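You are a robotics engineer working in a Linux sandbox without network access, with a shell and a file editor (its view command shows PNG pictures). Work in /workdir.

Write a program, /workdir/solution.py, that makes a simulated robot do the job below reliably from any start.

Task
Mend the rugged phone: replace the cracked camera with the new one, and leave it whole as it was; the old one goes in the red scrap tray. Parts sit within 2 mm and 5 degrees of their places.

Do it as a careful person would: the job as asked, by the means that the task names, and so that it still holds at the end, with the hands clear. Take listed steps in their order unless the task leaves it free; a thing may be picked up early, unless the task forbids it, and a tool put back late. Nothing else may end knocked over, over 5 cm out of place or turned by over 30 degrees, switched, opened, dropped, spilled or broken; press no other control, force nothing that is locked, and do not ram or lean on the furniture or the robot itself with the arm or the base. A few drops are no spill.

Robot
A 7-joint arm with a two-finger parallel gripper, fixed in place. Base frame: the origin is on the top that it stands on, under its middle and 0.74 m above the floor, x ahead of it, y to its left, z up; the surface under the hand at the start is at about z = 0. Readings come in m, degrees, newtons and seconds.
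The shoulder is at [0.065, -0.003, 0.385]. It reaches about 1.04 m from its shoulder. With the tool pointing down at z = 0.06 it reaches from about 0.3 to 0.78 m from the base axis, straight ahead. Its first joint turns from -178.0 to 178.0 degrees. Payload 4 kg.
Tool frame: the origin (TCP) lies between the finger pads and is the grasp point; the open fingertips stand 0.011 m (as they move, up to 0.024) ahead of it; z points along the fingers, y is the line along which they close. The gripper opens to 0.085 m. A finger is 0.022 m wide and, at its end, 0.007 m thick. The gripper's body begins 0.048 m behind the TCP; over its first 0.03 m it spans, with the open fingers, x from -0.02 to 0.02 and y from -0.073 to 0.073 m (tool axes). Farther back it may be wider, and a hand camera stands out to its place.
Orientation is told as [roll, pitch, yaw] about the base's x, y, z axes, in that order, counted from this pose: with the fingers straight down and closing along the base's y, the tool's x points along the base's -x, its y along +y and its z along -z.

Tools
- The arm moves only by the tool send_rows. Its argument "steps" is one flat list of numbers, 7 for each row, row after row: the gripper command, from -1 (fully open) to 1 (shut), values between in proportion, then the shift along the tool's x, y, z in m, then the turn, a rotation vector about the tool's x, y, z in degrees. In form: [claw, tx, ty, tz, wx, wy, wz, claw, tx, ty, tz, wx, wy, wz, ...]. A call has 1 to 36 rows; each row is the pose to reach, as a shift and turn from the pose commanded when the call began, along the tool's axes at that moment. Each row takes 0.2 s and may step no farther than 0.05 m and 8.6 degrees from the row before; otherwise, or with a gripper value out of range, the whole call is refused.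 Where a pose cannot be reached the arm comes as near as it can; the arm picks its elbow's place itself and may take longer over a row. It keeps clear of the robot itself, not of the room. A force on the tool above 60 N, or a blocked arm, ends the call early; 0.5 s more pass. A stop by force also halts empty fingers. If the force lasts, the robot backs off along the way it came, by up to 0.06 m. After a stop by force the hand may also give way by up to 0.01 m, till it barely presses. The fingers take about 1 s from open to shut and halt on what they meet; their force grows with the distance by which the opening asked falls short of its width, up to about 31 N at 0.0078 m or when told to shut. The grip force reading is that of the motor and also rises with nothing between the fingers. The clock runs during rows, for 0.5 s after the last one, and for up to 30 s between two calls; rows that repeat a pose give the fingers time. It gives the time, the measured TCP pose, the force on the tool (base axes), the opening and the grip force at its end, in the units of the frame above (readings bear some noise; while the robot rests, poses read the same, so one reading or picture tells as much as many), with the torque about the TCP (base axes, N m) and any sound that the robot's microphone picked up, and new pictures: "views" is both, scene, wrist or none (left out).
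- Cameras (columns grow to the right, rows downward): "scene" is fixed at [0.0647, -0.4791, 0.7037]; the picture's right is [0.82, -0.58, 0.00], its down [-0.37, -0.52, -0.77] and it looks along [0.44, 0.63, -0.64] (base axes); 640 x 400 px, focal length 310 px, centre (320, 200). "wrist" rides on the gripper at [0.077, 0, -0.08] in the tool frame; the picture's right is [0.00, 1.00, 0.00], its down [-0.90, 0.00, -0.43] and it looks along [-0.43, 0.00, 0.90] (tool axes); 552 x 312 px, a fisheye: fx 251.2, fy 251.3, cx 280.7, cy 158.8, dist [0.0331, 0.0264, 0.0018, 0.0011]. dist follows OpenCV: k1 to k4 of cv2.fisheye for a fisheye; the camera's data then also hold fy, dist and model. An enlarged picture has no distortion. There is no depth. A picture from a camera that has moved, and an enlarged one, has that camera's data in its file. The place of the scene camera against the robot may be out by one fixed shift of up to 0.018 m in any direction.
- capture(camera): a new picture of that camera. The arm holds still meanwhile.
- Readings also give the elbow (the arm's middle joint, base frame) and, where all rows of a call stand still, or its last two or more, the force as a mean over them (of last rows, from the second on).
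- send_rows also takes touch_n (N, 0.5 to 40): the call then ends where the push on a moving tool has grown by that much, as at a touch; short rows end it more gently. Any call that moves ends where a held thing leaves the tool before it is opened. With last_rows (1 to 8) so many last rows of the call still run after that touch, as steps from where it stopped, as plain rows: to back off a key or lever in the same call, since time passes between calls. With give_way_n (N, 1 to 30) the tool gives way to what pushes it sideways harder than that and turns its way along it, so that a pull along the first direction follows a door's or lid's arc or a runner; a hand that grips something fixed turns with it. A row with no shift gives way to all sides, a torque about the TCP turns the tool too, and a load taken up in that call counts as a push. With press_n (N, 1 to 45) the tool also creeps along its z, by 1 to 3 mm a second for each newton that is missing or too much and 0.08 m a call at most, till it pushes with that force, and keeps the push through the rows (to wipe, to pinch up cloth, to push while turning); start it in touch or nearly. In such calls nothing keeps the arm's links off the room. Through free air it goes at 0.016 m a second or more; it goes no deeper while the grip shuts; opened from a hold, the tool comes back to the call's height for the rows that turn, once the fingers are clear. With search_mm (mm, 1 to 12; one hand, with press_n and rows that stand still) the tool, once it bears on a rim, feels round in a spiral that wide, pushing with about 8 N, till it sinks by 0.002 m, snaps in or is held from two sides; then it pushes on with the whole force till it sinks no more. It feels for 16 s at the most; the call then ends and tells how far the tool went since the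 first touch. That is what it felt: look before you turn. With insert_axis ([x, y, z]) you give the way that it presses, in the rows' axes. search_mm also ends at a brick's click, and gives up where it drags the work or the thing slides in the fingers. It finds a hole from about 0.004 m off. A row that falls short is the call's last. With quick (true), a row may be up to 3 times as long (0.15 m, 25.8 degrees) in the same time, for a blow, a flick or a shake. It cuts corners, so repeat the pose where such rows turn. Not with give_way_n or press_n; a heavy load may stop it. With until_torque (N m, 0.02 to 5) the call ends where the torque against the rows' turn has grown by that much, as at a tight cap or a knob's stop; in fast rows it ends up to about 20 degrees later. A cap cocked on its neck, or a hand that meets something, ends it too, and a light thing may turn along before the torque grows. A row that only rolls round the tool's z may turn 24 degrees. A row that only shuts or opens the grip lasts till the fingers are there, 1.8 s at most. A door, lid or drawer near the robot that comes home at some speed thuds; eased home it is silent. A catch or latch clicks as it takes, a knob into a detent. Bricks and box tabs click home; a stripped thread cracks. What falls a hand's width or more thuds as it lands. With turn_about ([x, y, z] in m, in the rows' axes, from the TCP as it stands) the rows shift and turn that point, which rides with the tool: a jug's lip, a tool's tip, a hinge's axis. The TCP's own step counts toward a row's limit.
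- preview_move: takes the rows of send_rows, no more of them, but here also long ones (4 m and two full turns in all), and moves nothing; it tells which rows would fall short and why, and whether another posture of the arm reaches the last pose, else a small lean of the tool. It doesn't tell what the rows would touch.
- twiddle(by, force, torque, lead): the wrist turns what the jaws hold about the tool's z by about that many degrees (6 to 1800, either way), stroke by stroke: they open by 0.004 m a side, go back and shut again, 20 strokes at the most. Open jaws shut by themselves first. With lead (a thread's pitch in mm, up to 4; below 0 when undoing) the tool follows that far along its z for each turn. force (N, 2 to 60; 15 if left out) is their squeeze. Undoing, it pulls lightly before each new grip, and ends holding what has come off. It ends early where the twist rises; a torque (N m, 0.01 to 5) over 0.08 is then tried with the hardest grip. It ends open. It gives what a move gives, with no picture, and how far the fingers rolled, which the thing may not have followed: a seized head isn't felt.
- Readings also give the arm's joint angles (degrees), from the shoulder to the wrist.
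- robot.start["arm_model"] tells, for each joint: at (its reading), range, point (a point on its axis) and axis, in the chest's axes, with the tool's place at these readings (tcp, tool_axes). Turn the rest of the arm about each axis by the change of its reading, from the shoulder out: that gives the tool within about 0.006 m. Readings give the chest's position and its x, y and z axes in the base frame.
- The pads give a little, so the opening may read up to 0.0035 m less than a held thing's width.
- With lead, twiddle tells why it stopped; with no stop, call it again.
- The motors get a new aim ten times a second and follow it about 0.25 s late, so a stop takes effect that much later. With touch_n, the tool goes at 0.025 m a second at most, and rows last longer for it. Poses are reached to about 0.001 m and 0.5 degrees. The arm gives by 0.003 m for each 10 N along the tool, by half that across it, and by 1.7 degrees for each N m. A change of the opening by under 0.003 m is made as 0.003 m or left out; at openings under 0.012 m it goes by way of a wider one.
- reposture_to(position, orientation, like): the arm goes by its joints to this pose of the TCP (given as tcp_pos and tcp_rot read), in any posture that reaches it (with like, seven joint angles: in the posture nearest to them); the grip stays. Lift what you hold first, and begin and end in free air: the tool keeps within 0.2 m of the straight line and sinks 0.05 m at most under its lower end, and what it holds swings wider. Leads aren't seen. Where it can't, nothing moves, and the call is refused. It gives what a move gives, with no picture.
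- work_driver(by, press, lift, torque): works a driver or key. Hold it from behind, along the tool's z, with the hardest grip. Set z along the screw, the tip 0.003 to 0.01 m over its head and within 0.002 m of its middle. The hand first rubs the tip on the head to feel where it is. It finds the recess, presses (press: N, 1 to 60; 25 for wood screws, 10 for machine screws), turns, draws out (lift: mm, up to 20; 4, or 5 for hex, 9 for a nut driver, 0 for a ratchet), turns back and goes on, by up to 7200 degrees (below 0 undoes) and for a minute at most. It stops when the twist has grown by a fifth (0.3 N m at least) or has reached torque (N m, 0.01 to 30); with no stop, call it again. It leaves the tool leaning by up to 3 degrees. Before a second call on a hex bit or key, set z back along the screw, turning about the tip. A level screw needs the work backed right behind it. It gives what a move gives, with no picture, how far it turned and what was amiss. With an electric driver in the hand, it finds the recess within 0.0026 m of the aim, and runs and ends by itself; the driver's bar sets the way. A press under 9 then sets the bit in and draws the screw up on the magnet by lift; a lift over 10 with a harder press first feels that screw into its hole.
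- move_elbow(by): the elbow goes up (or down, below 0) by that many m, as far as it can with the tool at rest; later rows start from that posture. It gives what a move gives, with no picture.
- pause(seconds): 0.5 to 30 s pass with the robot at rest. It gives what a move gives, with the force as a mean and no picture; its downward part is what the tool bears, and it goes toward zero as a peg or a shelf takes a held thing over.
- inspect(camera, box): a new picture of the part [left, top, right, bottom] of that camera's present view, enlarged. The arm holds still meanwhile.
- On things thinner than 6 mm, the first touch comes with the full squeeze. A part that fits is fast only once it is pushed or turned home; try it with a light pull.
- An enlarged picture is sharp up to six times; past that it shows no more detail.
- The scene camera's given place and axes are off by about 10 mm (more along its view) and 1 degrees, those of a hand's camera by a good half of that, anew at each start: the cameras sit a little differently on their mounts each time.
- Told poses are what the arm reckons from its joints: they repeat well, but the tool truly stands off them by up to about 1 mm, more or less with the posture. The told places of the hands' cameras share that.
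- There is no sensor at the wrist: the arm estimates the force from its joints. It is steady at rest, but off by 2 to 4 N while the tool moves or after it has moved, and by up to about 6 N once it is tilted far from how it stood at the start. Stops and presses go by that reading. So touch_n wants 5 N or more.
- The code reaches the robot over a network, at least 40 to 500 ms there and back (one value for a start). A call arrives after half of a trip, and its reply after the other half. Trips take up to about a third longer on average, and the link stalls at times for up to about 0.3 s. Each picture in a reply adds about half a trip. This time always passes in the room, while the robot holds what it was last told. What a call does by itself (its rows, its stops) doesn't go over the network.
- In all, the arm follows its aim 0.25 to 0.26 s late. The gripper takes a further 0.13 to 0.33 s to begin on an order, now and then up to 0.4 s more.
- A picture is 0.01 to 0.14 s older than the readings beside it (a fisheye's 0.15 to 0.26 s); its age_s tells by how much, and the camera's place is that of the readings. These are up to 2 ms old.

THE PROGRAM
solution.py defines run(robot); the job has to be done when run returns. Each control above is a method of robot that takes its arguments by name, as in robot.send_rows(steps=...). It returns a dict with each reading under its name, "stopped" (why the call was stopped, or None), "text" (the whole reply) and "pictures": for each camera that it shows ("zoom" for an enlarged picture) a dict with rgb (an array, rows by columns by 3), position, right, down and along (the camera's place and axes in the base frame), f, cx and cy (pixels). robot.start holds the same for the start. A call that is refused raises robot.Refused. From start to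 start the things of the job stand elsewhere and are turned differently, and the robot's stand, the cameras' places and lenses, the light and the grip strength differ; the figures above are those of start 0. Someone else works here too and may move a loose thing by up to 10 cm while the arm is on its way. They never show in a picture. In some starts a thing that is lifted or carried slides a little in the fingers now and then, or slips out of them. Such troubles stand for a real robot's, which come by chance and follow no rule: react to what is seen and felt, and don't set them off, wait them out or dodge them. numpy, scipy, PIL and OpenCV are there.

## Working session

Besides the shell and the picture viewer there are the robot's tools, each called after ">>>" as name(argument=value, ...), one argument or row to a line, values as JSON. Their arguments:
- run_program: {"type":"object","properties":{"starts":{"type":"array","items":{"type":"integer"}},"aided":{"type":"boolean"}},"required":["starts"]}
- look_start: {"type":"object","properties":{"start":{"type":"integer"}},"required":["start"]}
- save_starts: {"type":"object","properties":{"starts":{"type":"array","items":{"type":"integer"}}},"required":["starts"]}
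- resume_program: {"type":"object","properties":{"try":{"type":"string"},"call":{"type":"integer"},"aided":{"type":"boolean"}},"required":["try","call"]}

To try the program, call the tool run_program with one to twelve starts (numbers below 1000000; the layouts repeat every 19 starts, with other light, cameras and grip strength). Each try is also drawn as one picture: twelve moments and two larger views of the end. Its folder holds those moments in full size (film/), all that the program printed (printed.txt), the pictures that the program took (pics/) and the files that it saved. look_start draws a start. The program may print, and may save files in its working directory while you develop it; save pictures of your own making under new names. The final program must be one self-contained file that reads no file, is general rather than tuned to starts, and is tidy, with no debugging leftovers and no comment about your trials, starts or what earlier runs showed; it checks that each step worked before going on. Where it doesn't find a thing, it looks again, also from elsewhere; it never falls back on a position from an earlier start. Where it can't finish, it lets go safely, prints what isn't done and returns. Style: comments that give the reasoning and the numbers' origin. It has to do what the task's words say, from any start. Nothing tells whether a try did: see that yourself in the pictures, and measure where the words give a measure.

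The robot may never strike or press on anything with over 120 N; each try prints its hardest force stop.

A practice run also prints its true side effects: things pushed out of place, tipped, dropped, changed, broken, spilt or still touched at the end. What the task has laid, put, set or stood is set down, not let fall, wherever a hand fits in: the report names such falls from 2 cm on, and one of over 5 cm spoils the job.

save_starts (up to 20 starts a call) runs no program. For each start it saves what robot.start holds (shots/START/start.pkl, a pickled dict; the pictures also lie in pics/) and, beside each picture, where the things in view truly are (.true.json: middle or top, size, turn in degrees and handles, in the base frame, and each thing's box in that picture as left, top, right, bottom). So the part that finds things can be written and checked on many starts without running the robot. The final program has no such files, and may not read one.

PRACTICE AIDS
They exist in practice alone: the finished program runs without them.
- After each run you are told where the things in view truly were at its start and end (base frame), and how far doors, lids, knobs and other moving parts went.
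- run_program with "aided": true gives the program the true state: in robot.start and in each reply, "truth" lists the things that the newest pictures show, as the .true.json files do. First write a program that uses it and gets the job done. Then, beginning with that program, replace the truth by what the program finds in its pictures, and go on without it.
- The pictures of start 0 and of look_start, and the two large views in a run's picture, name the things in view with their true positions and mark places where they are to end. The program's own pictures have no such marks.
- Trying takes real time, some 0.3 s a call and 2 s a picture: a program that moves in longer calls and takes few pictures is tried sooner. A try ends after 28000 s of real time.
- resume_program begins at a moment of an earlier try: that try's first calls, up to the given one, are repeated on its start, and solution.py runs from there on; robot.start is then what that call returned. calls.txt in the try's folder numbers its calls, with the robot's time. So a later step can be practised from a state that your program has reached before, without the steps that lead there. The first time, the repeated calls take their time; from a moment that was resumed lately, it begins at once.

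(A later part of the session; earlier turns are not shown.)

View /workdir/v/all_scene.png

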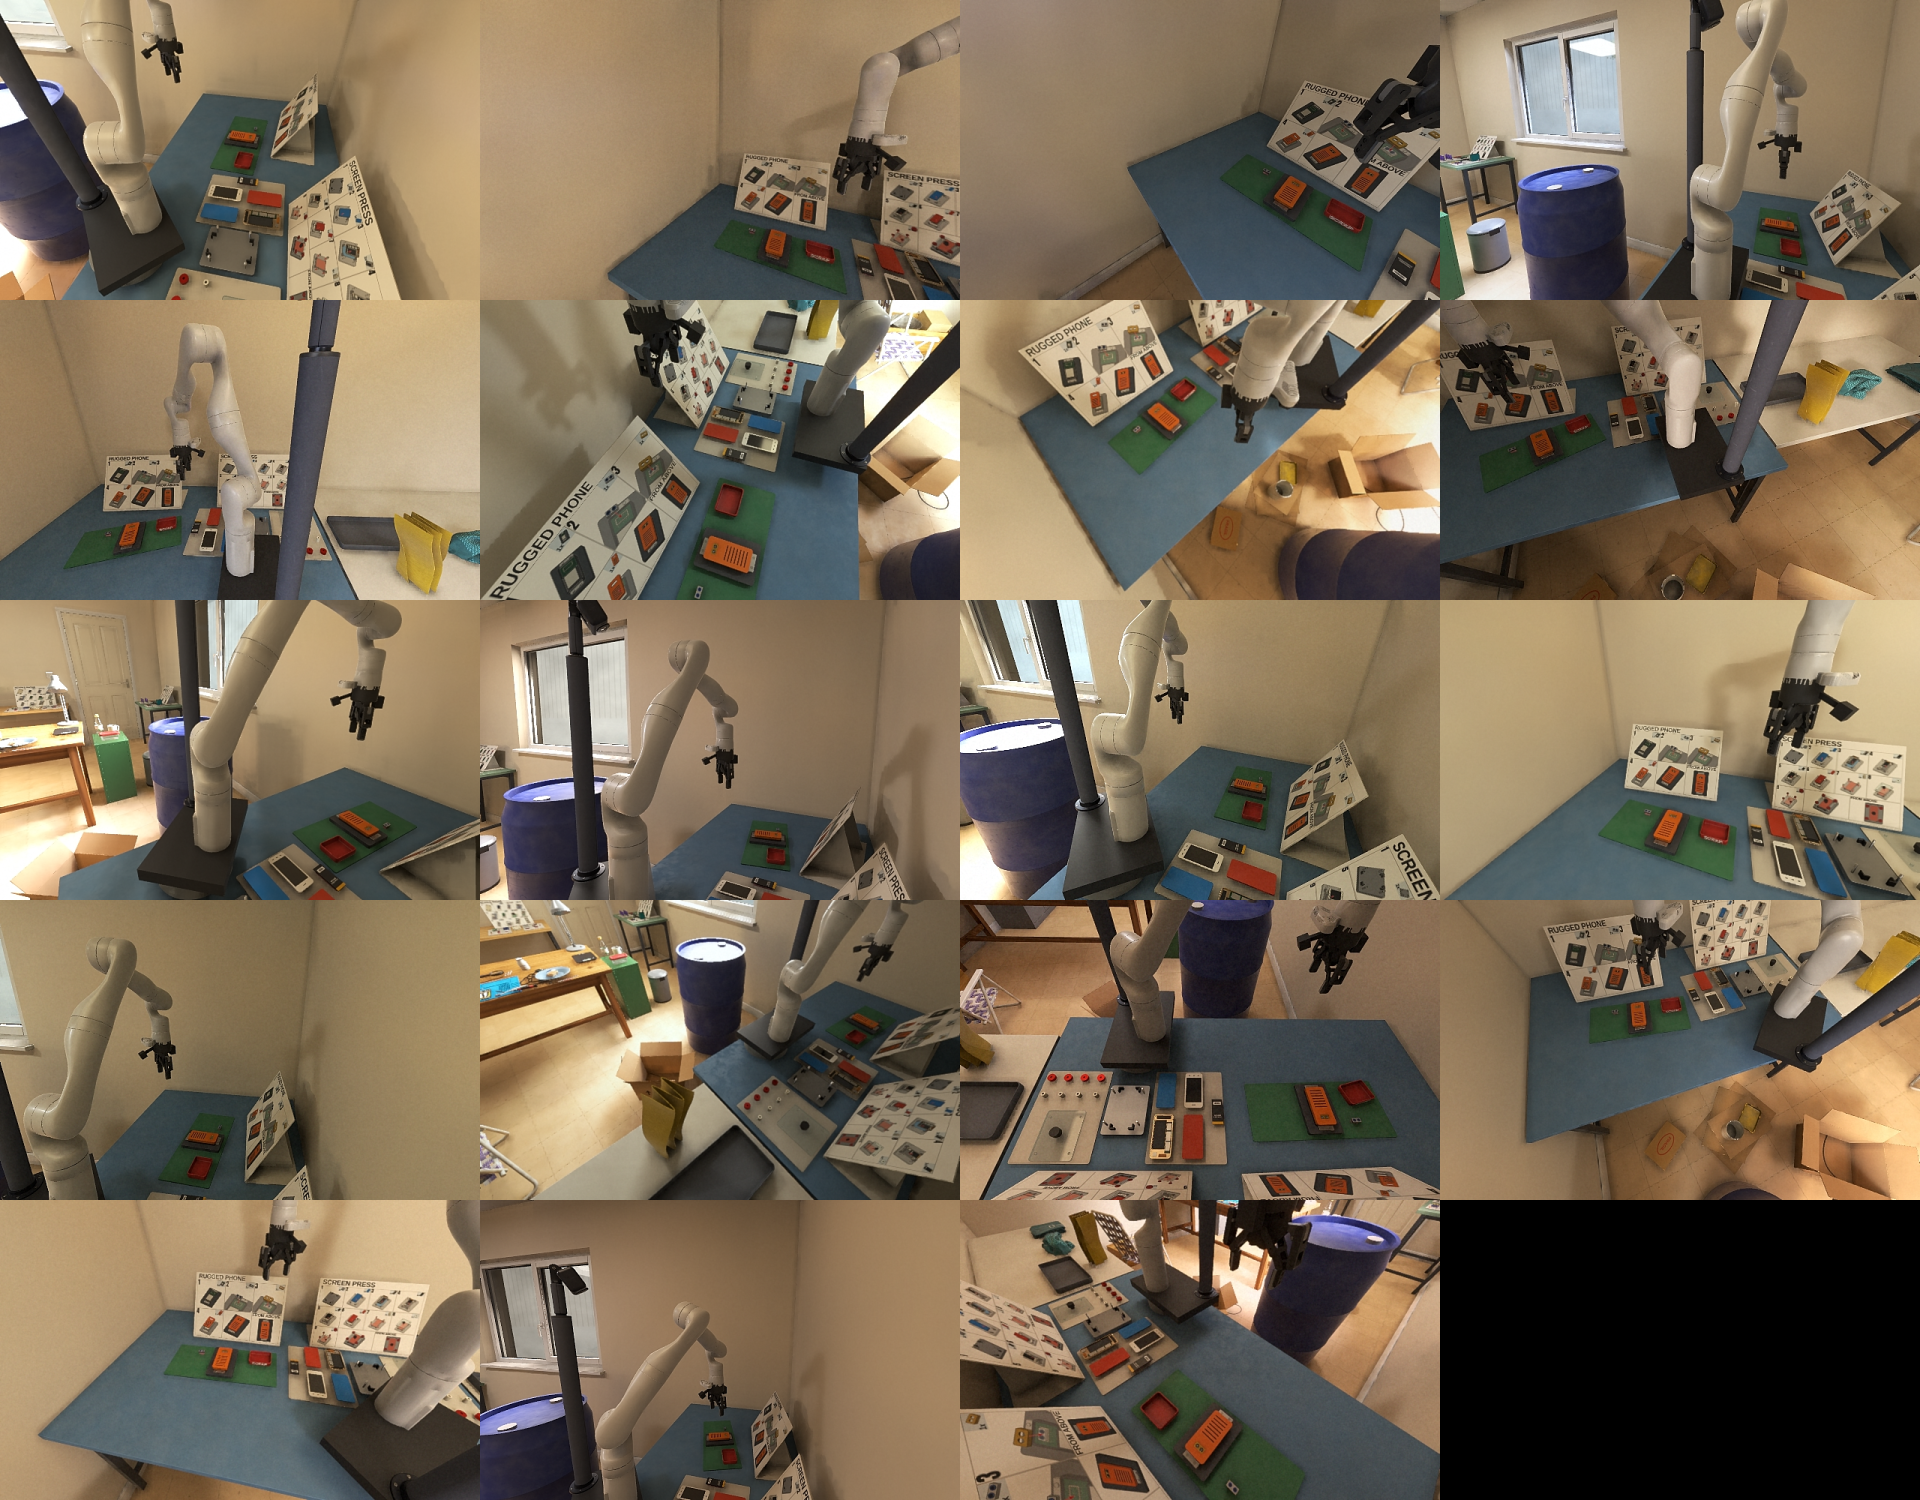

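View /workdir/v/all_wrist.png

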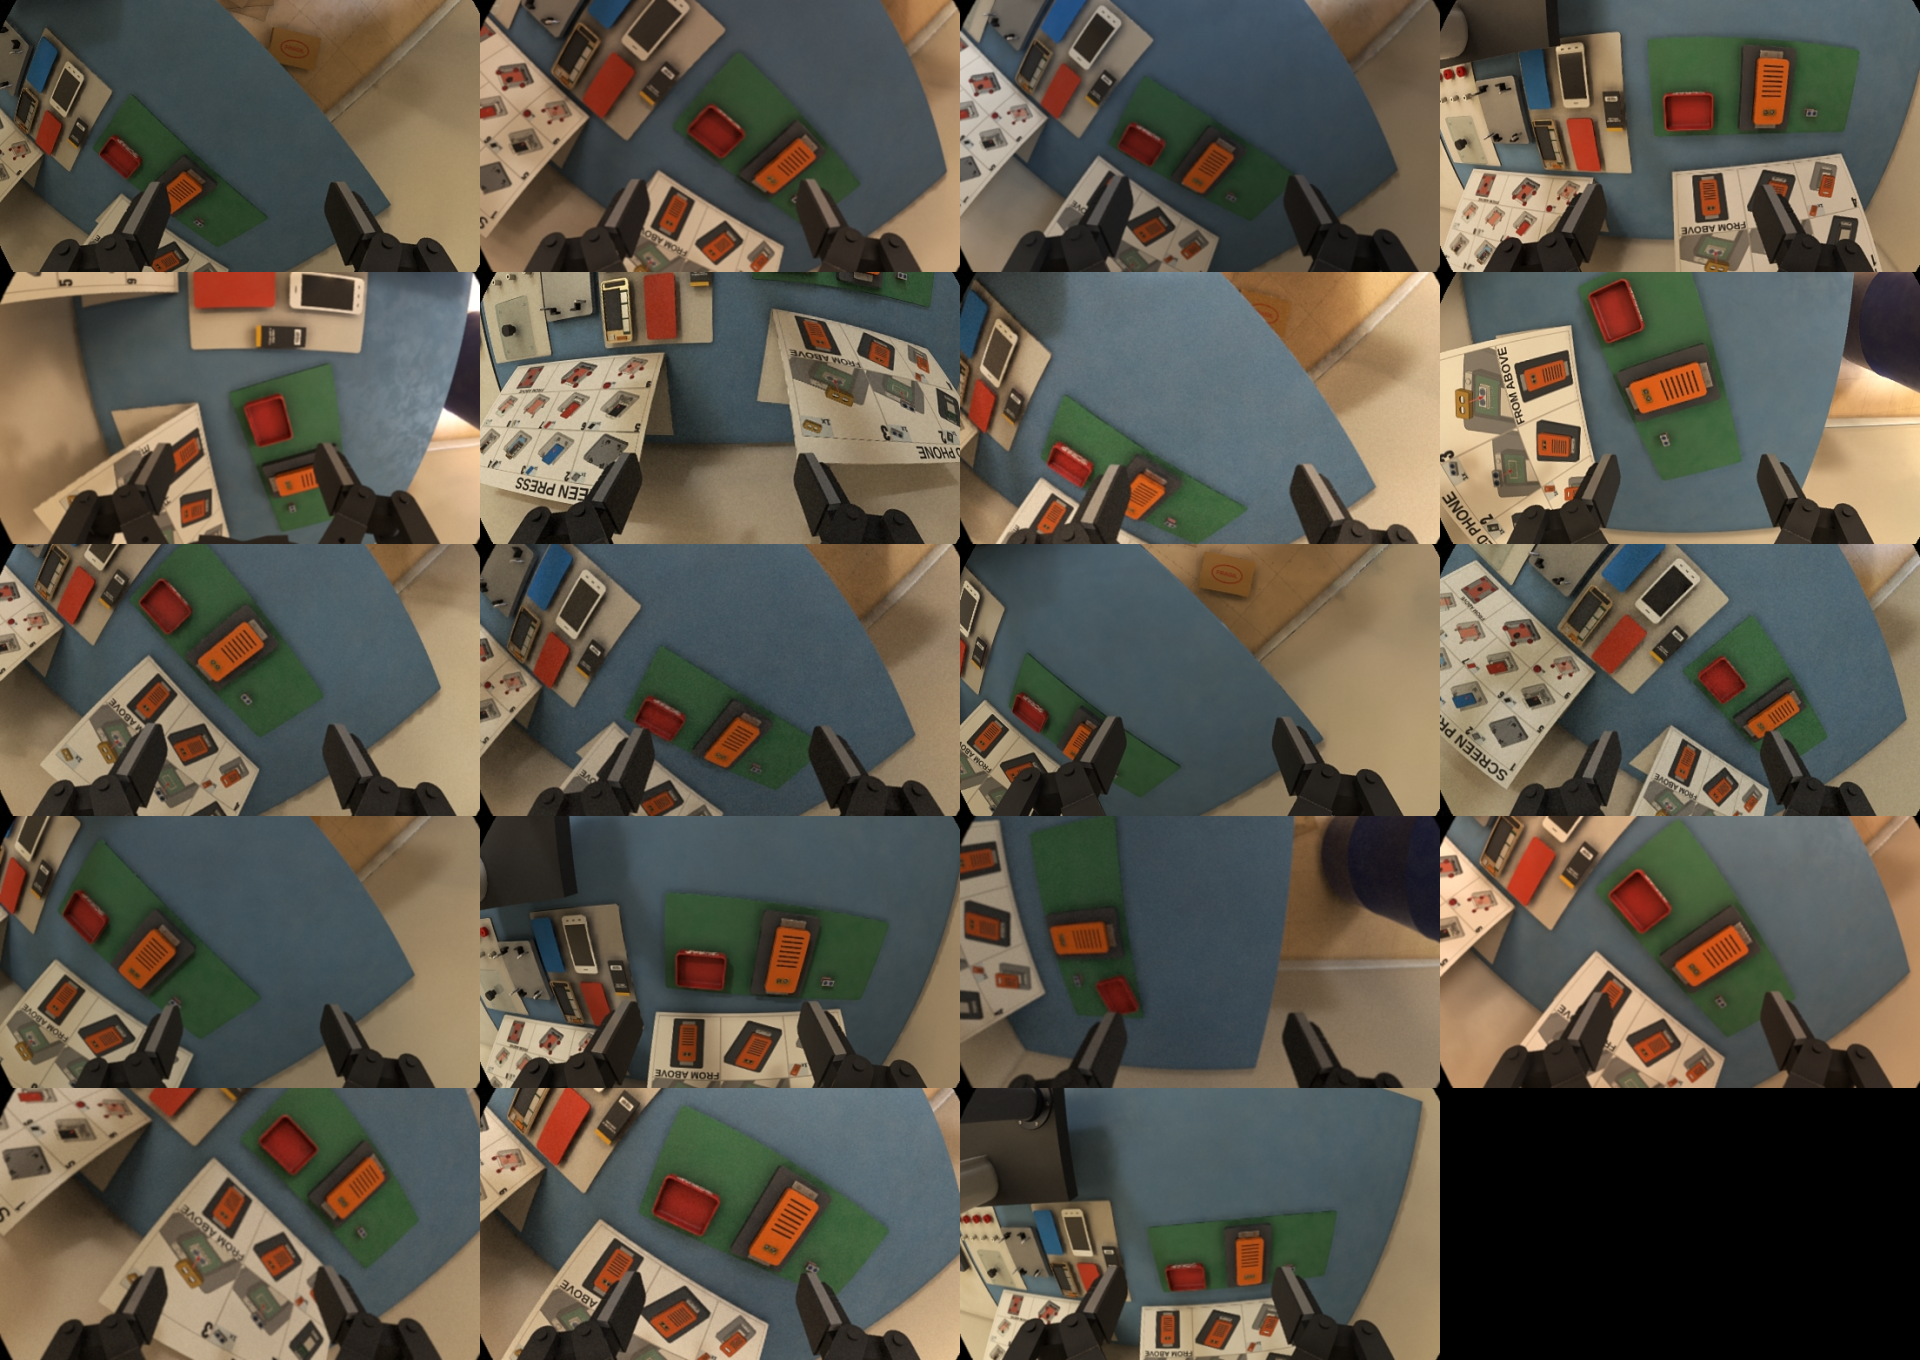

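```bash
cd /workdir; cat > base.py <<'EOF'
import numpy as np, cv2, pickle
from scipy.spatial.transform import Rotation as Rot
R0=np.diag([-1.,1.,-1.])
def Rz(a): return Rot.from_euler('z',a,degrees=True).as_matrix()
def Rx(a): return Rot.from_euler('x',a,degrees=True).as_matrix()
def Ry(a): return Rot.from_euler('y',a,degrees=True).as_matrix()
class Arm:
    def __init__(s,robot):
        s.r=robot; s.last=robot.start; s.claw=-1; s.n=0
    @property
    def p(s): return np.array(s.last['tcp_pos'])
    @property
    def R(s): return Rot.from_euler('xyz',s.last['tcp_rot'],degrees=True).as_matrix()@R0
    def show(s,tag=''):
        l=s.last
        print(tag,'t',l['t'],'p',l['tcp_pos'],'r',l['tcp_rot'],'F',l['ft_force'],'T',l['ft_torque'],'w',l['grip_width'],'gf',l['gripper_force'],'stop',l['stopped'],{k:v for k,v in l.items() if k not in ('t','tcp_pos','tcp_rot','ft_force','ft_torque','grip_width','gripper_force','stopped','text','pictures','truth','elbow','chest position','chest axes','arm_model','joint angles')})
    def go(s,p,R=None,claw=None,step=0.04,ang=8,hold=0,**kw):
        if R is None: R=s.R
        if claw is not None: s.claw=claw
        d=s.R.T@(np.array(p)-s.p); w=Rot.from_matrix(s.R.T@R).as_rotvec(degrees=True)
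        n=int(max(1,np.ceil(np.linalg.norm(d)/step),np.ceil(np.linalg.norm(w)/ang)))
        n=min(n,36-hold)
        rows=[]
        for i in list(range(1,n+1))+[n]*hold: rows+=[s.claw,*(d*i/n),*(w*i/n)]
        s.last=s.r.send_rows(steps=[float(x) for x in rows],**kw)
        return s.last
    def save(s,name,rep):
        pickle.dump({k:v for k,v in rep.items()},open(f'{name}.pkl','wb'))
    def zoom(s,name,box,cam='wrist'):
        rep=s.r.inspect(camera=cam,box=[int(b) for b in box]); rep=dict(rep); rep['arm']={k:v for k,v in s.last.items() if k!='pictures'}; s.save(name,rep); return rep
def thing(rep,name):
    for t in rep['truth']:
        if t['name']==name: return t
EOF
cat base.py > solution.py; cat >> solution.py <<'EOF'
def run(robot):
    a=Arm(robot)
    print(robot.start['truth'])
    ph=thing(robot.start,'clamped phone'); c=np.array(ph['centre']); yaw=ph['yaw']+90
    B=Rz(yaw)
    def P(x,y,z): return np.array([c[0],c[1],0])+B@np.array([x,y,z])
    a.go(P(0.0,0,0.25),B@Ry(-25)@R0,views='both'); a.show(); print(a.last['text'])
    r=a.zoom('poster',[120,30,440,260]); print(r['text'], {k:(v if k!='rgb' else v.shape) for k,v in r['pictures']['zoom'].items()}, r.keys())
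    a.go(P(0.0,0,0.12),B@R0,views='both'); a.show()
    r=a.zoom('top',[180,30,380,230]);print({k:(v if k!='rgb' else v.shape) for k,v in r['pictures']['zoom'].items()})
    a.go(P(0.0,0,0.07),B@R0,views='both'); a.show()
    r=a.zoom('top2',[230,150,330,220]);print({k:(v if k!='rgb' else v.shape) for k,v in r['pictures']['zoom'].items()})
    a.go(P(0.0,0.02,0.09),B@Rz(-90)@Ry(-20)@R0,views='both'); a.show(); print(a.last['text'])
    r=a.zoom('side',[140,30,420,230])
    a.go(P(0.0,0.0,0.12),B@R0)
    a.go(P(0.0,-0.02,0.09),B@Rz(90)@Ry(-20)@R0,views='both'); a.show(); print(a.last['text'])
    r=a.zoom('side2',[140,30,420,230])
EOF
```

```text
(no output)
```

>>> run_program(
  starts=[1],
  aided=true,
)

```text
start 1: the program ran to its end; ended at 14 s after 11 calls; force stops 0; side effects: none; picture: runs/003_start1/film.png
truly, at the start (base frame, m): clamped phone middle [0.613, 0.258, 0.019], turned -132.0 degrees; new camera middle [0.717, 0.305, 0.017], turned -132.0 degrees; camera guard middle [0.641, 0.232, 0.031], turned -132.0 degrees; rugged cover middle [0.613, 0.258, 0.032], turned -132.0 degrees; scrap top [0.542, 0.12, 0.009], turned -132.0 degrees; red scrap tray middle [0.542, 0.12, 0.015], turned -132.0 degrees; long battery middle [0.448, 0.019, 0.016], turned -135.0 degrees; new screen middle [0.343, 0.018, 0.016], turned -135.0 degrees; parts board middle [0.382, -0.047, 0.007], turned -135.0 degrees; red silicone pad middle [0.447, -0.086, 0.017], turned -135.0 degrees; green job board middle [0.613, 0.258, 0.007], turned -132.0 degrees; blue silicone pad middle [0.279, -0.046, 0.016], turned -135.0 degrees; open handset middle [0.383, -0.15, 0.017], turned -135.0 degrees
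truly, at the end (base frame, m): clamped phone middle [0.613, 0.258, 0.019], turned -132.0 degrees; new camera middle [0.717, 0.305, 0.017], turned -132.0 degrees; camera guard middle [0.641, 0.232, 0.031], turned -132.0 degrees; rugged cover middle [0.613, 0.258, 0.032], turned -132.0 degrees; cracked camera middle [0.641, 0.232, 0.03], turned -132.0 degrees; scrap top [0.542, 0.12, 0.009], turned -132.0 degrees; green job board middle [0.613, 0.258, 0.007], turned -132.0 degrees; red scrap tray middle [0.542, 0.12, 0.015], turned -132.0 degrees; long battery middle [0.448, 0.019, 0.016], turned -135.0 degrees; leaflet middle [0.849, 0.086, 0.133], turned -131.0 degrees; new screen middle [0.343, 0.018, 0.016], turned -135.0 degrees; red silicone pad middle [0.447, -0.086, 0.017], turned -135.0 degrees; parts board middle [0.382, -0.047, 0.007], turned -135.0 degrees; blue silicone pad middle [0.279, -0.046, 0.016], turned -135.0 degrees

1.39 times; it has an f, cx and cy of its own {'position': array([0.5365, 0.329 , 0.2898]), 'right': array([ 0.67  ,  0.7424, -0.001 ]), 'down': array([ 0.476 , -0.4285,  0.7679]), 'along': array([ 0.5697, -0.5149, -0.6406]), 'f': 349.5, 'cx': 277.3, 'cy': 302.7, 'age_s': 0.24, 'rgb': (552, 552, 3)} dict_keys(['stopped', 'text', '1.39 times; it has an f, cx and cy of its own', 'truth', 'pictures', 'arm'])
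 t 3.6 p [0.6132, 0.2571, 0.1203] r [0.0, -0.1, -41.6] F [0.1, -0.4, -0.7] T [0.14, -0.09, 0.11] w 0.0853 gf 0.1 stop None {"joints allow a turn about the tool's z of": [320.0, -90.0]}
{'position': array([0.5559, 0.3095, 0.2003]), 'right': array([6.622e-01, 7.493e-01, 3.000e-04]), 'down': array([ 0.6767, -0.5983,  0.429 ]), 'along': array([ 0.3216, -0.2839, -0.9033]), 'f': 607.6, 'cx': 278.0, 'cy': 360.9, 'age_s': 0.251, 'rgb': (552, 552, 3)}
 t 4.8 p [0.6133, 0.2582, 0.0702] r [0.1, -0.1, -42.1] F [0.0, 0.6, 0.6] T [0.07, -0.06, 0.02] w 0.0853 gf 0.0 stop None {"joints allow a turn about the tool's z of": [320.0, -100.0]}
{'position': array([0.5564, 0.31  , 0.1496]), 'right': array([0.6692, 0.743 , 0.001 ]), 'down': array([ 0.6703, -0.6044,  0.4305]), 'along': array([ 0.3206, -0.2874, -0.9026]), 'f': 1346.1, 'cx': 280.0, 'cy': 130.5, 'age_s': 0.254, 'rgb': (552, 552, 3)}
 t 8.0 p [0.626, 0.2726, 0.0894] r [0.1, -19.9, -132.0] F [0.1, 0.8, 0.1] T [-0.07, -0.13, 0.16] w 0.0853 gf 0.1 stop None {"joints allow a turn about the tool's z of": [190.0, -160.0]}
t: 8.0
tcp_pos: [0.626, 0.2726, 0.0894]
tcp_rot: [0.1, -19.9, -132.0]
ft_force: [0.1, 0.8, 0.1]
ft_torque: [-0.07, -0.13, 0.16]
grip_width: 0.0853
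gripper_force: 0.1
joint angles: [27.8, 83.1, -7.6, 17.4, 13.8, 98.6, 17.7]
elbow: [0.4319, 0.1899, 0.4359]
joints allow a turn about the tool's z of: [190.0, -160.0]
chest position: [0.0001, 0.0001, 0.3849]
chest axes: [[1.0, 0.0, 0.0], [0.0, 1.0, 0.0], [0.0, 0.0, 1.0]]
 t 14.2 p [0.6, 0.243, 0.0903] r [0.2, -19.7, 47.7] F [1.9, 0.7, -0.3] T [-0.01, 0.26, -0.09] w 0.0853 gf 0.1 stop None {"joints allow a turn about the tool's z of": [360.0, -20.0]}
t: 14.2
tcp_pos: [0.6, 0.243, 0.0903]
tcp_rot: [0.2, -19.7, 47.7]
ft_force: [1.9, 0.7, -0.3]
ft_torque: [-0.01, 0.26, -0.09]
grip_width: 0.0853
gripper_force: 0.1
joint angles: [-5.6, 61.1, -42.8, 94.8, 64.0, 28.3, 158.0]
elbow: [0.4241, -0.0432, 0.5921]
joints allow a turn about the tool's z of: [360.0, -20.0]
chest position: [0.0001, 0.0001, 0.3849]
chest axes: [[1.0, 0.0, 0.0], [0.0, 1.0, 0.0], [0.0, 0.0, 1.0]]
```

```bash
cd /workdir; ls -R runs/003_start1; cat runs/003_start1/calls.txt; python3 -c "
import cv2,glob,numpy as np
fs=sorted(glob.glob('runs/003_start1/pics/*zoom*.png'));print(fs)
ims=[cv2.imread(f) for f in fs]; ims.append(ims[0]*0)
cv2.imwrite('v/a.png',np.vstack([np.hstack(ims[:3]),np.hstack(ims[3:6])]))
"
```

```text
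runs/003_start1:
calls.txt
film
film.png
pics
poster.pkl
printed.txt
side.pkl
side2.pkl
solution.py
top.pkl
top2.pkl

runs/003_start1/film:
00_0s.png
01_2s.png
02_2s.png
03_4s.png
04_4s.png
05_5s.png
06_5s.png
07_8s.png
08_8s.png
09_14s.png
10_14s.png
11_14s.png

runs/003_start1/pics:
000_scene.json
000_scene.png
000_wrist.json
000_wrist.png
001_scene.json
001_scene.png
001_wrist.json
001_wrist.png
002_zoom.json
002_zoom.png
003_scene.json
003_scene.png
003_wrist.json
003_wrist.png
004_zoom.json
004_zoom.png
005_scene.json
005_scene.png
005_wrist.json
005_wrist.png
006_zoom.json
006_zoom.png
007_scene.json
007_scene.png
007_wrist.json
007_wrist.png
008_zoom.json
008_zoom.png
010_scene.json
010_scene.png
010_wrist.json
010_wrist.png
011_zoom.json
011_zoom.png
1 2.0 s send_rows
2 2.1 s inspect
3 3.6 s send_rows
4 3.8 s inspect
5 4.8 s send_rows
6 5.0 s inspect
7 8.0 s send_rows
8 8.2 s inspect
9 11.2 s send_rows
10 14.2 s send_rows
11 14.4 s inspect
['runs/003_start1/pics/002_zoom.png', 'runs/003_start1/pics/004_zoom.png', 'runs/003_start1/pics/006_zoom.png', 'runs/003_start1/pics/008_zoom.png', 'runs/003_start1/pics/011_zoom.png']
```

View /workdir/v/a.png

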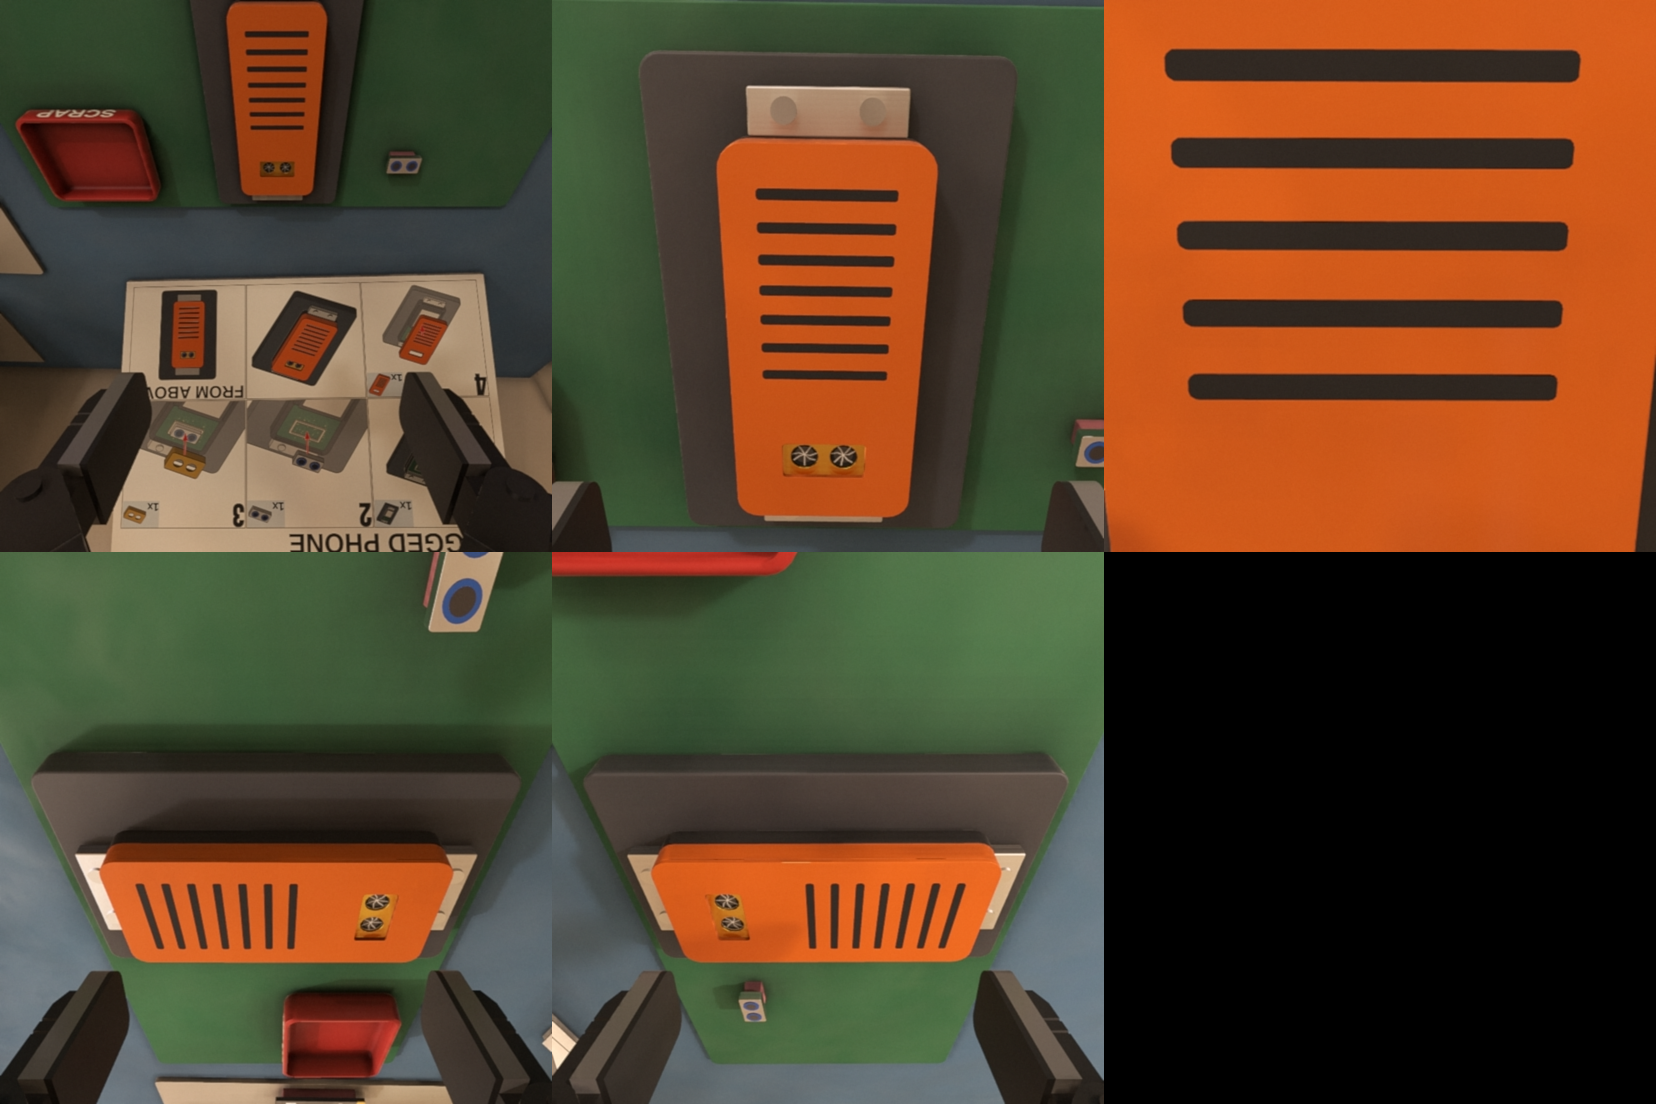

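```bash
cd /workdir; cat >> base.py <<'EOF'
def project(pic,X):
    X=np.atleast_2d(X)-pic['position']; v=np.stack([X@pic['right'],X@pic['down'],X@pic['along']],1)
    if pic.get('model')=='fisheye':
        r=np.hypot(v[:,0],v[:,1]); th=np.arctan2(r,v[:,2]); k=pic['dist']
        td=th*(1+k[0]*th**2+k[1]*th**4+k[2]*th**6+k[3]*th**8); s=td/np.maximum(r,1e-9)
        return np.stack([pic['cx']+pic['f']*v[:,0]*s,pic['cy']+pic['fy']*v[:,1]*s],1)
    return np.stack([pic['cx']+pic['f']*v[:,0]/v[:,2],pic['cy']+pic['f']*v[:,1]/v[:,2]],1)
def wristcam(a):
    R=a.R
    return dict(position=a.p+R@np.array([0.0765,0,-0.08]),right=R@[0,1,0],down=R@[-.903,0,-.43],along=R@[-.43,0,.903],f=251.2,fy=251.3,cx=280.7,cy=158.8,dist=[0.0331,0.0264,0.0018,0.0011],model='fisheye')
def zoom_at(a,name,X,half):
    c=wristcam(a); u=project(c,X)[0]; h=max(half/np.linalg.norm(X-c['position'])*251,20)
    return a.zoom(name,[max(u[0]-h,0),max(u[1]-h,0),min(u[0]+h,552),min(u[1]+h,312)])
EOF
cat base.py > solution.py; cat >> solution.py <<'EOF'
def run(robot):
    a=Arm(robot)
    ph=thing(robot.start,'clamped phone'); c=np.array(ph['centre']); yaw=ph['yaw']+90
    B=Rz(yaw)
    def P(x,y,z): return np.array([c[0],c[1],0])+B@np.array([x,y,z])
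    a.go(P(0.1,0.03,0.27),B@Ry(-35)@R0,views='both'); a.show()
    for i,(x,z) in enumerate([(0.31,0.17),(0.24,0.06)]):
        for j,y in enumerate([0.15,0.03,-0.09]):
            zoom_at(a,f'p{i}{j}',P(x,y,z),0.07)
    a.go(P(0.045,0.105,0.05),B@R0);a.go(P(0.045,0.105,0.05),B@R0)
    zoom_at(a,'new',P(0.045,0.105,0.016),0.022)
    a.go(P(0.045,0.105,0.06),B@Ry(-25)@R0)
    zoom_at(a,'new2',P(0.045,0.105,0.016),0.022)
    a.go(P(0.0,0,0.09),B@R0)
    a.go(P(0.0,0,0.07),B@R0,claw=-0.75,hold=3); a.show()
    a.go(P(0.0,0,0.046),B@R0,touch_n=8,views='wrist'); a.show()
    a.go(a.p,B@R0,claw=1,hold=3,views='wrist'); a.show()
    zoom_at(a,'grip',P(0.0,0.0,0.037),0.06)
    for i in range(8):
        a.last=robot.send_rows(steps=[1,0,0,-0.001,0,0,0]); a.show()
    a.go(a.p+[0,0,0.04],B@R0,views='both'); a.show(); print(a.last['truth'])
    zoom_at(a,'grip2',a.p,0.06)
EOF
```

```text
(no output)
```

>>> run_program(
  starts=[1],
  aided=true,
)

```text
start 1: the program ran to its end; ended at 22 s after 27 calls; force stops 0; side effects: rp cover is still touched; picture: runs/004_start1/film.png
truly, at the start (base frame, m): clamped phone middle [0.613, 0.258, 0.019], turned -132.0 degrees; new camera middle [0.717, 0.305, 0.017], turned -132.0 degrees; camera guard middle [0.641, 0.232, 0.031], turned -132.0 degrees; rugged cover middle [0.613, 0.258, 0.032], turned -132.0 degrees; scrap top [0.542, 0.12, 0.009], turned -132.0 degrees; red scrap tray middle [0.542, 0.12, 0.015], turned -132.0 degrees; long battery middle [0.448, 0.019, 0.016], turned -135.0 degrees; new screen middle [0.343, 0.018, 0.016], turned -135.0 degrees; parts board middle [0.382, -0.047, 0.007], turned -135.0 degrees; red silicone pad middle [0.447, -0.086, 0.017], turned -135.0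 degrees; green job board middle [0.613, 0.258, 0.007], turned -132.0 degrees; blue silicone pad middle [0.279, -0.046, 0.016], turned -135.0 degrees; open handset middle [0.383, -0.15, 0.017], turned -135.0 degrees
truly, at the end (base frame, m): clamped phone middle [0.613, 0.258, 0.019], turned -132.0 degrees; new camera middle [0.717, 0.305, 0.017], turned -132.0 degrees; rugged cover middle [0.613, 0.257, 0.081], turned -132.0 degrees; scrap top [0.542, 0.12, 0.009], turned -132.0 degrees; green job board middle [0.613, 0.258, 0.007], turned -132.0 degrees; red scrap tray middle [0.542, 0.12, 0.015], turned -132.0 degrees; leaflet middle [0.849, 0.086, 0.133], turned -131.0 degrees; long battery middle [0.448, 0.019, 0.016], turned -135.0 degrees; new screen middle [0.343, 0.018, 0.016], turned -135.0 degrees; red silicone pad middle [0.447, -0.086, 0.017], turned -135.0 degrees; parts board middle [0.382, -0.047, 0.007], turned -135.0 degrees
, -0.1] T [-0.15, 0.11, -0.02] w 0.058 gf 33.5 stop None {"joints allow a turn about the tool's z of": [320.0, -100.0]}
 t 20.6 p [0.6125, 0.2581, 0.0533] r [0.0, 0.2, -42.3] F [0.7, 0.9, -0.6] T [-0.05, -0.01, -0.09] w 0.058 gf 32.9 stop None {"joints allow a turn about the tool's z of": [320.0, -100.0]}
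 t 21.4 p [0.6121, 0.257, 0.0544] r [0.0, 0.1, -42.3] F [0.3, 0.3, -0.5] T [0.1, 0.06, 0.0] w 0.058 gf 33.4 stop None {"joints allow a turn about the tool's z of": [320.0, -100.0]}
 t 22.2 p [0.612, 0.2574, 0.0947] r [0.2, 0.1, -41.8] F [0.0, -1.0, -0.7] T [0.29, -0.02, -0.01] w 0.058 gf 33.1 stop None {"joints allow a turn about the tool's z of": [320.0, -100.0]}
[{'name': 'clamped phone', 'centre': [0.613, 0.258, 0.019], 'size': [0.104, 0.164, 0.028], 'yaw': -132.0, 'tilt': 0, 'foot_top_z': [0.005, 0.033]}, {'name': 'new camera', 'centre': [0.717, 0.305, 0.017], 'size': [0.026, 0.013, 0.005], 'yaw': -132.0, 'tilt': 0, 'foot_top_z': [0.014, 0.019]}, {'name': 'camera guard', 'centre': [0.641, 0.232, 0.031], 'size': [0.034, 0.021, 0.007], 'yaw': -132.0, 'tilt': 0, 'foot_top_z': [0.027, 0.035]}, {'name': 'rugged cover', 'centre': [0.613, 0.257, 0.08], 'size': [0.058, 0.122, 0.01], 'yaw': -132.0, 'tilt': 0, 'foot_top_z': [0.075, 0.086]}, {'name': 'cracked camera', 'centre': [0.641, 0.232, 0.03], 'size': [0.026, 0.013, 0.005], 'yaw': -132.0, 'tilt': 0, 'foot_top_z': [0.027, 0.033]}, {'name': 'scrap', 'top': [0.542, 0.12, 0.009], 'size': [0.084, 0.064], 'yaw': -132.0}, {'name': 'green job board', 'centre': [0.613, 0.258, 0.007], 'size': [0.44, 0.19, 0.014], 'yaw': -132.0, 'tilt': 0, 'foot_top_z': [0.0, 0.014]}, {'name': 'red scrap tray', 'centre': [0.542, 0.12, 0.015], 'size': [0.09, 0.07, 0.02], 'yaw': -132.0, 'tilt': 0, 'foot_top_z': [0.005, 0.025]}, {'name': 'leaflet', 'centre': [0.849, 0.086, 0.133], 'size': [0.42, 0.193, 0.265], 'yaw': -131.0, 'tilt': 0, 'foot_top_z': [0.0, 0.265]}, {'name': 'long battery', 'centre': [0.448, 0.019, 0.016], 'size': [0.033, 0.08, 0.004], 'yaw': -135.0, 'tilt': 0, 'foot_top_z': [0.014, 0.018]}, {'name': 'new screen', 'centre': [0.343, 0.018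, 0.016], 'size': [0.059, 0.124, 0.004], 'yaw': -135.0, 'tilt': 0, 'foot_top_z': [0.014, 0.018]}, {'name': 'red silicone pad', 'centre': [0.447, -0.086, 0.017], 'size': [0.059, 0.124, 0.005], 'yaw': -135.0, 'tilt': 0, 'foot_top_z': [0.014, 0.019]}, {'name': 'parts board', 'centre': [0.382, -0.047, 0.007], 'size': [0.23, 0.296, 0.014], 'yaw': -135.0, 'tilt': 0, 'foot_top_z': [0.0, 0.014]}]
```

```bash
cd /workdir; cat > mont.py <<'EOF'
import cv2,glob,numpy as np,sys
def mont(ims,cols=4,size=None,out='v/a.png',labels=None):
    if size: ims=[cv2.resize(i,(size,int(size*i.shape[0]/i.shape[1])),interpolation=cv2.INTER_AREA) for i in ims]
    h=max(i.shape[0] for i in ims); w=max(i.shape[1] for i in ims)
    cols=min(cols,len(ims))
    rows=-(-len(ims)//cols); M=np.zeros((rows*h,cols*w,3),np.uint8)
    for k,i in enumerate(ims):
        if i.ndim==2: i=cv2.cvtColor(i,cv2.COLOR_GRAY2BGR)
        M[k//cols*h:k//cols*h+i.shape[0],k%cols*w:k%cols*w+i.shape[1]]=i
        if labels: cv2.putText(M,labels[k],(k%cols*w+3,k//cols*h+14),0,0.45,(0,255,255),1)
    cv2.imwrite(out,M)
if __name__=='__main__':
    fs=sys.argv[3:]
    mont([cv2.imread(f) for f in fs],int(sys.argv[1]),int(sys.argv[2]),labels=[f.replace('runs/','').replace('pics/','')[:-4] for f in fs])
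EOF
python3 mont.py 4 480 runs/004_start1/pics/*zoom.png; cut -c1-150 runs/004_start1/printed.txt
```

```text
 t 2.0 p [0.7074, 0.2137, 0.2698] r [0.0, -34.9, -42.1] F [0.6, 0.1, -0.7] T [-0.11, 0.09, -0.04] w 0.0853 gf 0.0 stop None {"joints allow a turn abou
 t 11.5 p [0.6144, 0.2593, 0.0703] r [-0.1, 0.1, -41.8] F [0.1, 0.3, 0.2] T [0.15, -0.03, 0.04] w 0.0744 gf 0.1 stop None {'mean force': [0.01, 0.32, 
 t 13.1 p [0.612, 0.258, 0.0458] r [0.0, -0.3, -41.8] F [0.0, 0.0, 0.3] T [0.15, -0.11, 0.2] w 0.0744 gf 0.1 stop None {"joints allow a turn about the
 t 15.0 p [0.6125, 0.2583, 0.0463] r [0.0, 0.2, -42.3] F [1.4, 2.4, 0.7] T [0.01, -0.02, -0.07] w 0.058 gf 33.8 stop None {'mean force': [0.95, 1.81, 
 t 15.9 p [0.6125, 0.2582, 0.0463] r [0.0, 0.2, -42.3] F [1.3, 1.5, 0.6] T [0.04, -0.05, -0.05] w 0.058 gf 33.5 stop None {"joints allow a turn about 
 t 16.7 p [0.6125, 0.2582, 0.0463] r [0.0, 0.2, -42.3] F [1.7, 1.4, -1.8] T [0.06, -0.06, -0.05] w 0.058 gf 33.4 stop None {"joints allow a turn about
 t 17.5 p [0.6143, 0.2586, 0.0526] r [0.3, 0.0, -42.3] F [0.6, 0.4, 1.5] T [0.01, 0.1, -0.05] w 0.058 gf 33.3 stop None {"joints allow a turn about th
 t 18.3 p [0.6126, 0.258, 0.0504] r [0.0, 0.1, -42.3] F [0.2, 1.2, 0.2] T [-0.02, -0.07, 0.08] w 0.058 gf 33.7 stop None {"joints allow a turn about t
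 t 19.0 p [0.6123, 0.258, 0.0514] r [0.0, 0.2, -42.3] F [0.3, 1.2, -0.1] T [-0.12, 0.07, -0.02] w 0.058 gf 33.3 stop None {"joints allow a turn about 
 t 19.8 p [0.6124, 0.2581, 0.0523] r [0.0, 0.2, -42.3] F [0.6, 1.2, -0.1] T [-0.15, 0.11, -0.02] w 0.058 gf 33.5 stop None {"joints allow a turn about
 t 20.6 p [0.6125, 0.2581, 0.0533] r [0.0, 0.2, -42.3] F [0.7, 0.9, -0.6] T [-0.05, -0.01, -0.09] w 0.058 gf 32.9 stop None {"joints allow a turn abou
 t 21.4 p [0.6121, 0.257, 0.0544] r [0.0, 0.1, -42.3] F [0.3, 0.3, -0.5] T [0.1, 0.06, 0.0] w 0.058 gf 33.4 stop None {"joints allow a turn about the 
 t 22.2 p [0.612, 0.2574, 0.0947] r [0.2, 0.1, -41.8] F [0.0, -1.0, -0.7] T [0.29, -0.02, -0.01] w 0.058 gf 33.1 stop None {"joints allow a turn about
[{'name': 'clamped phone', 'centre': [0.613, 0.258, 0.019], 'size': [0.104, 0.164, 0.028], 'yaw': -132.0, 'tilt': 0, 'foot_top_z': [0.005, 0.033]}, {'
```

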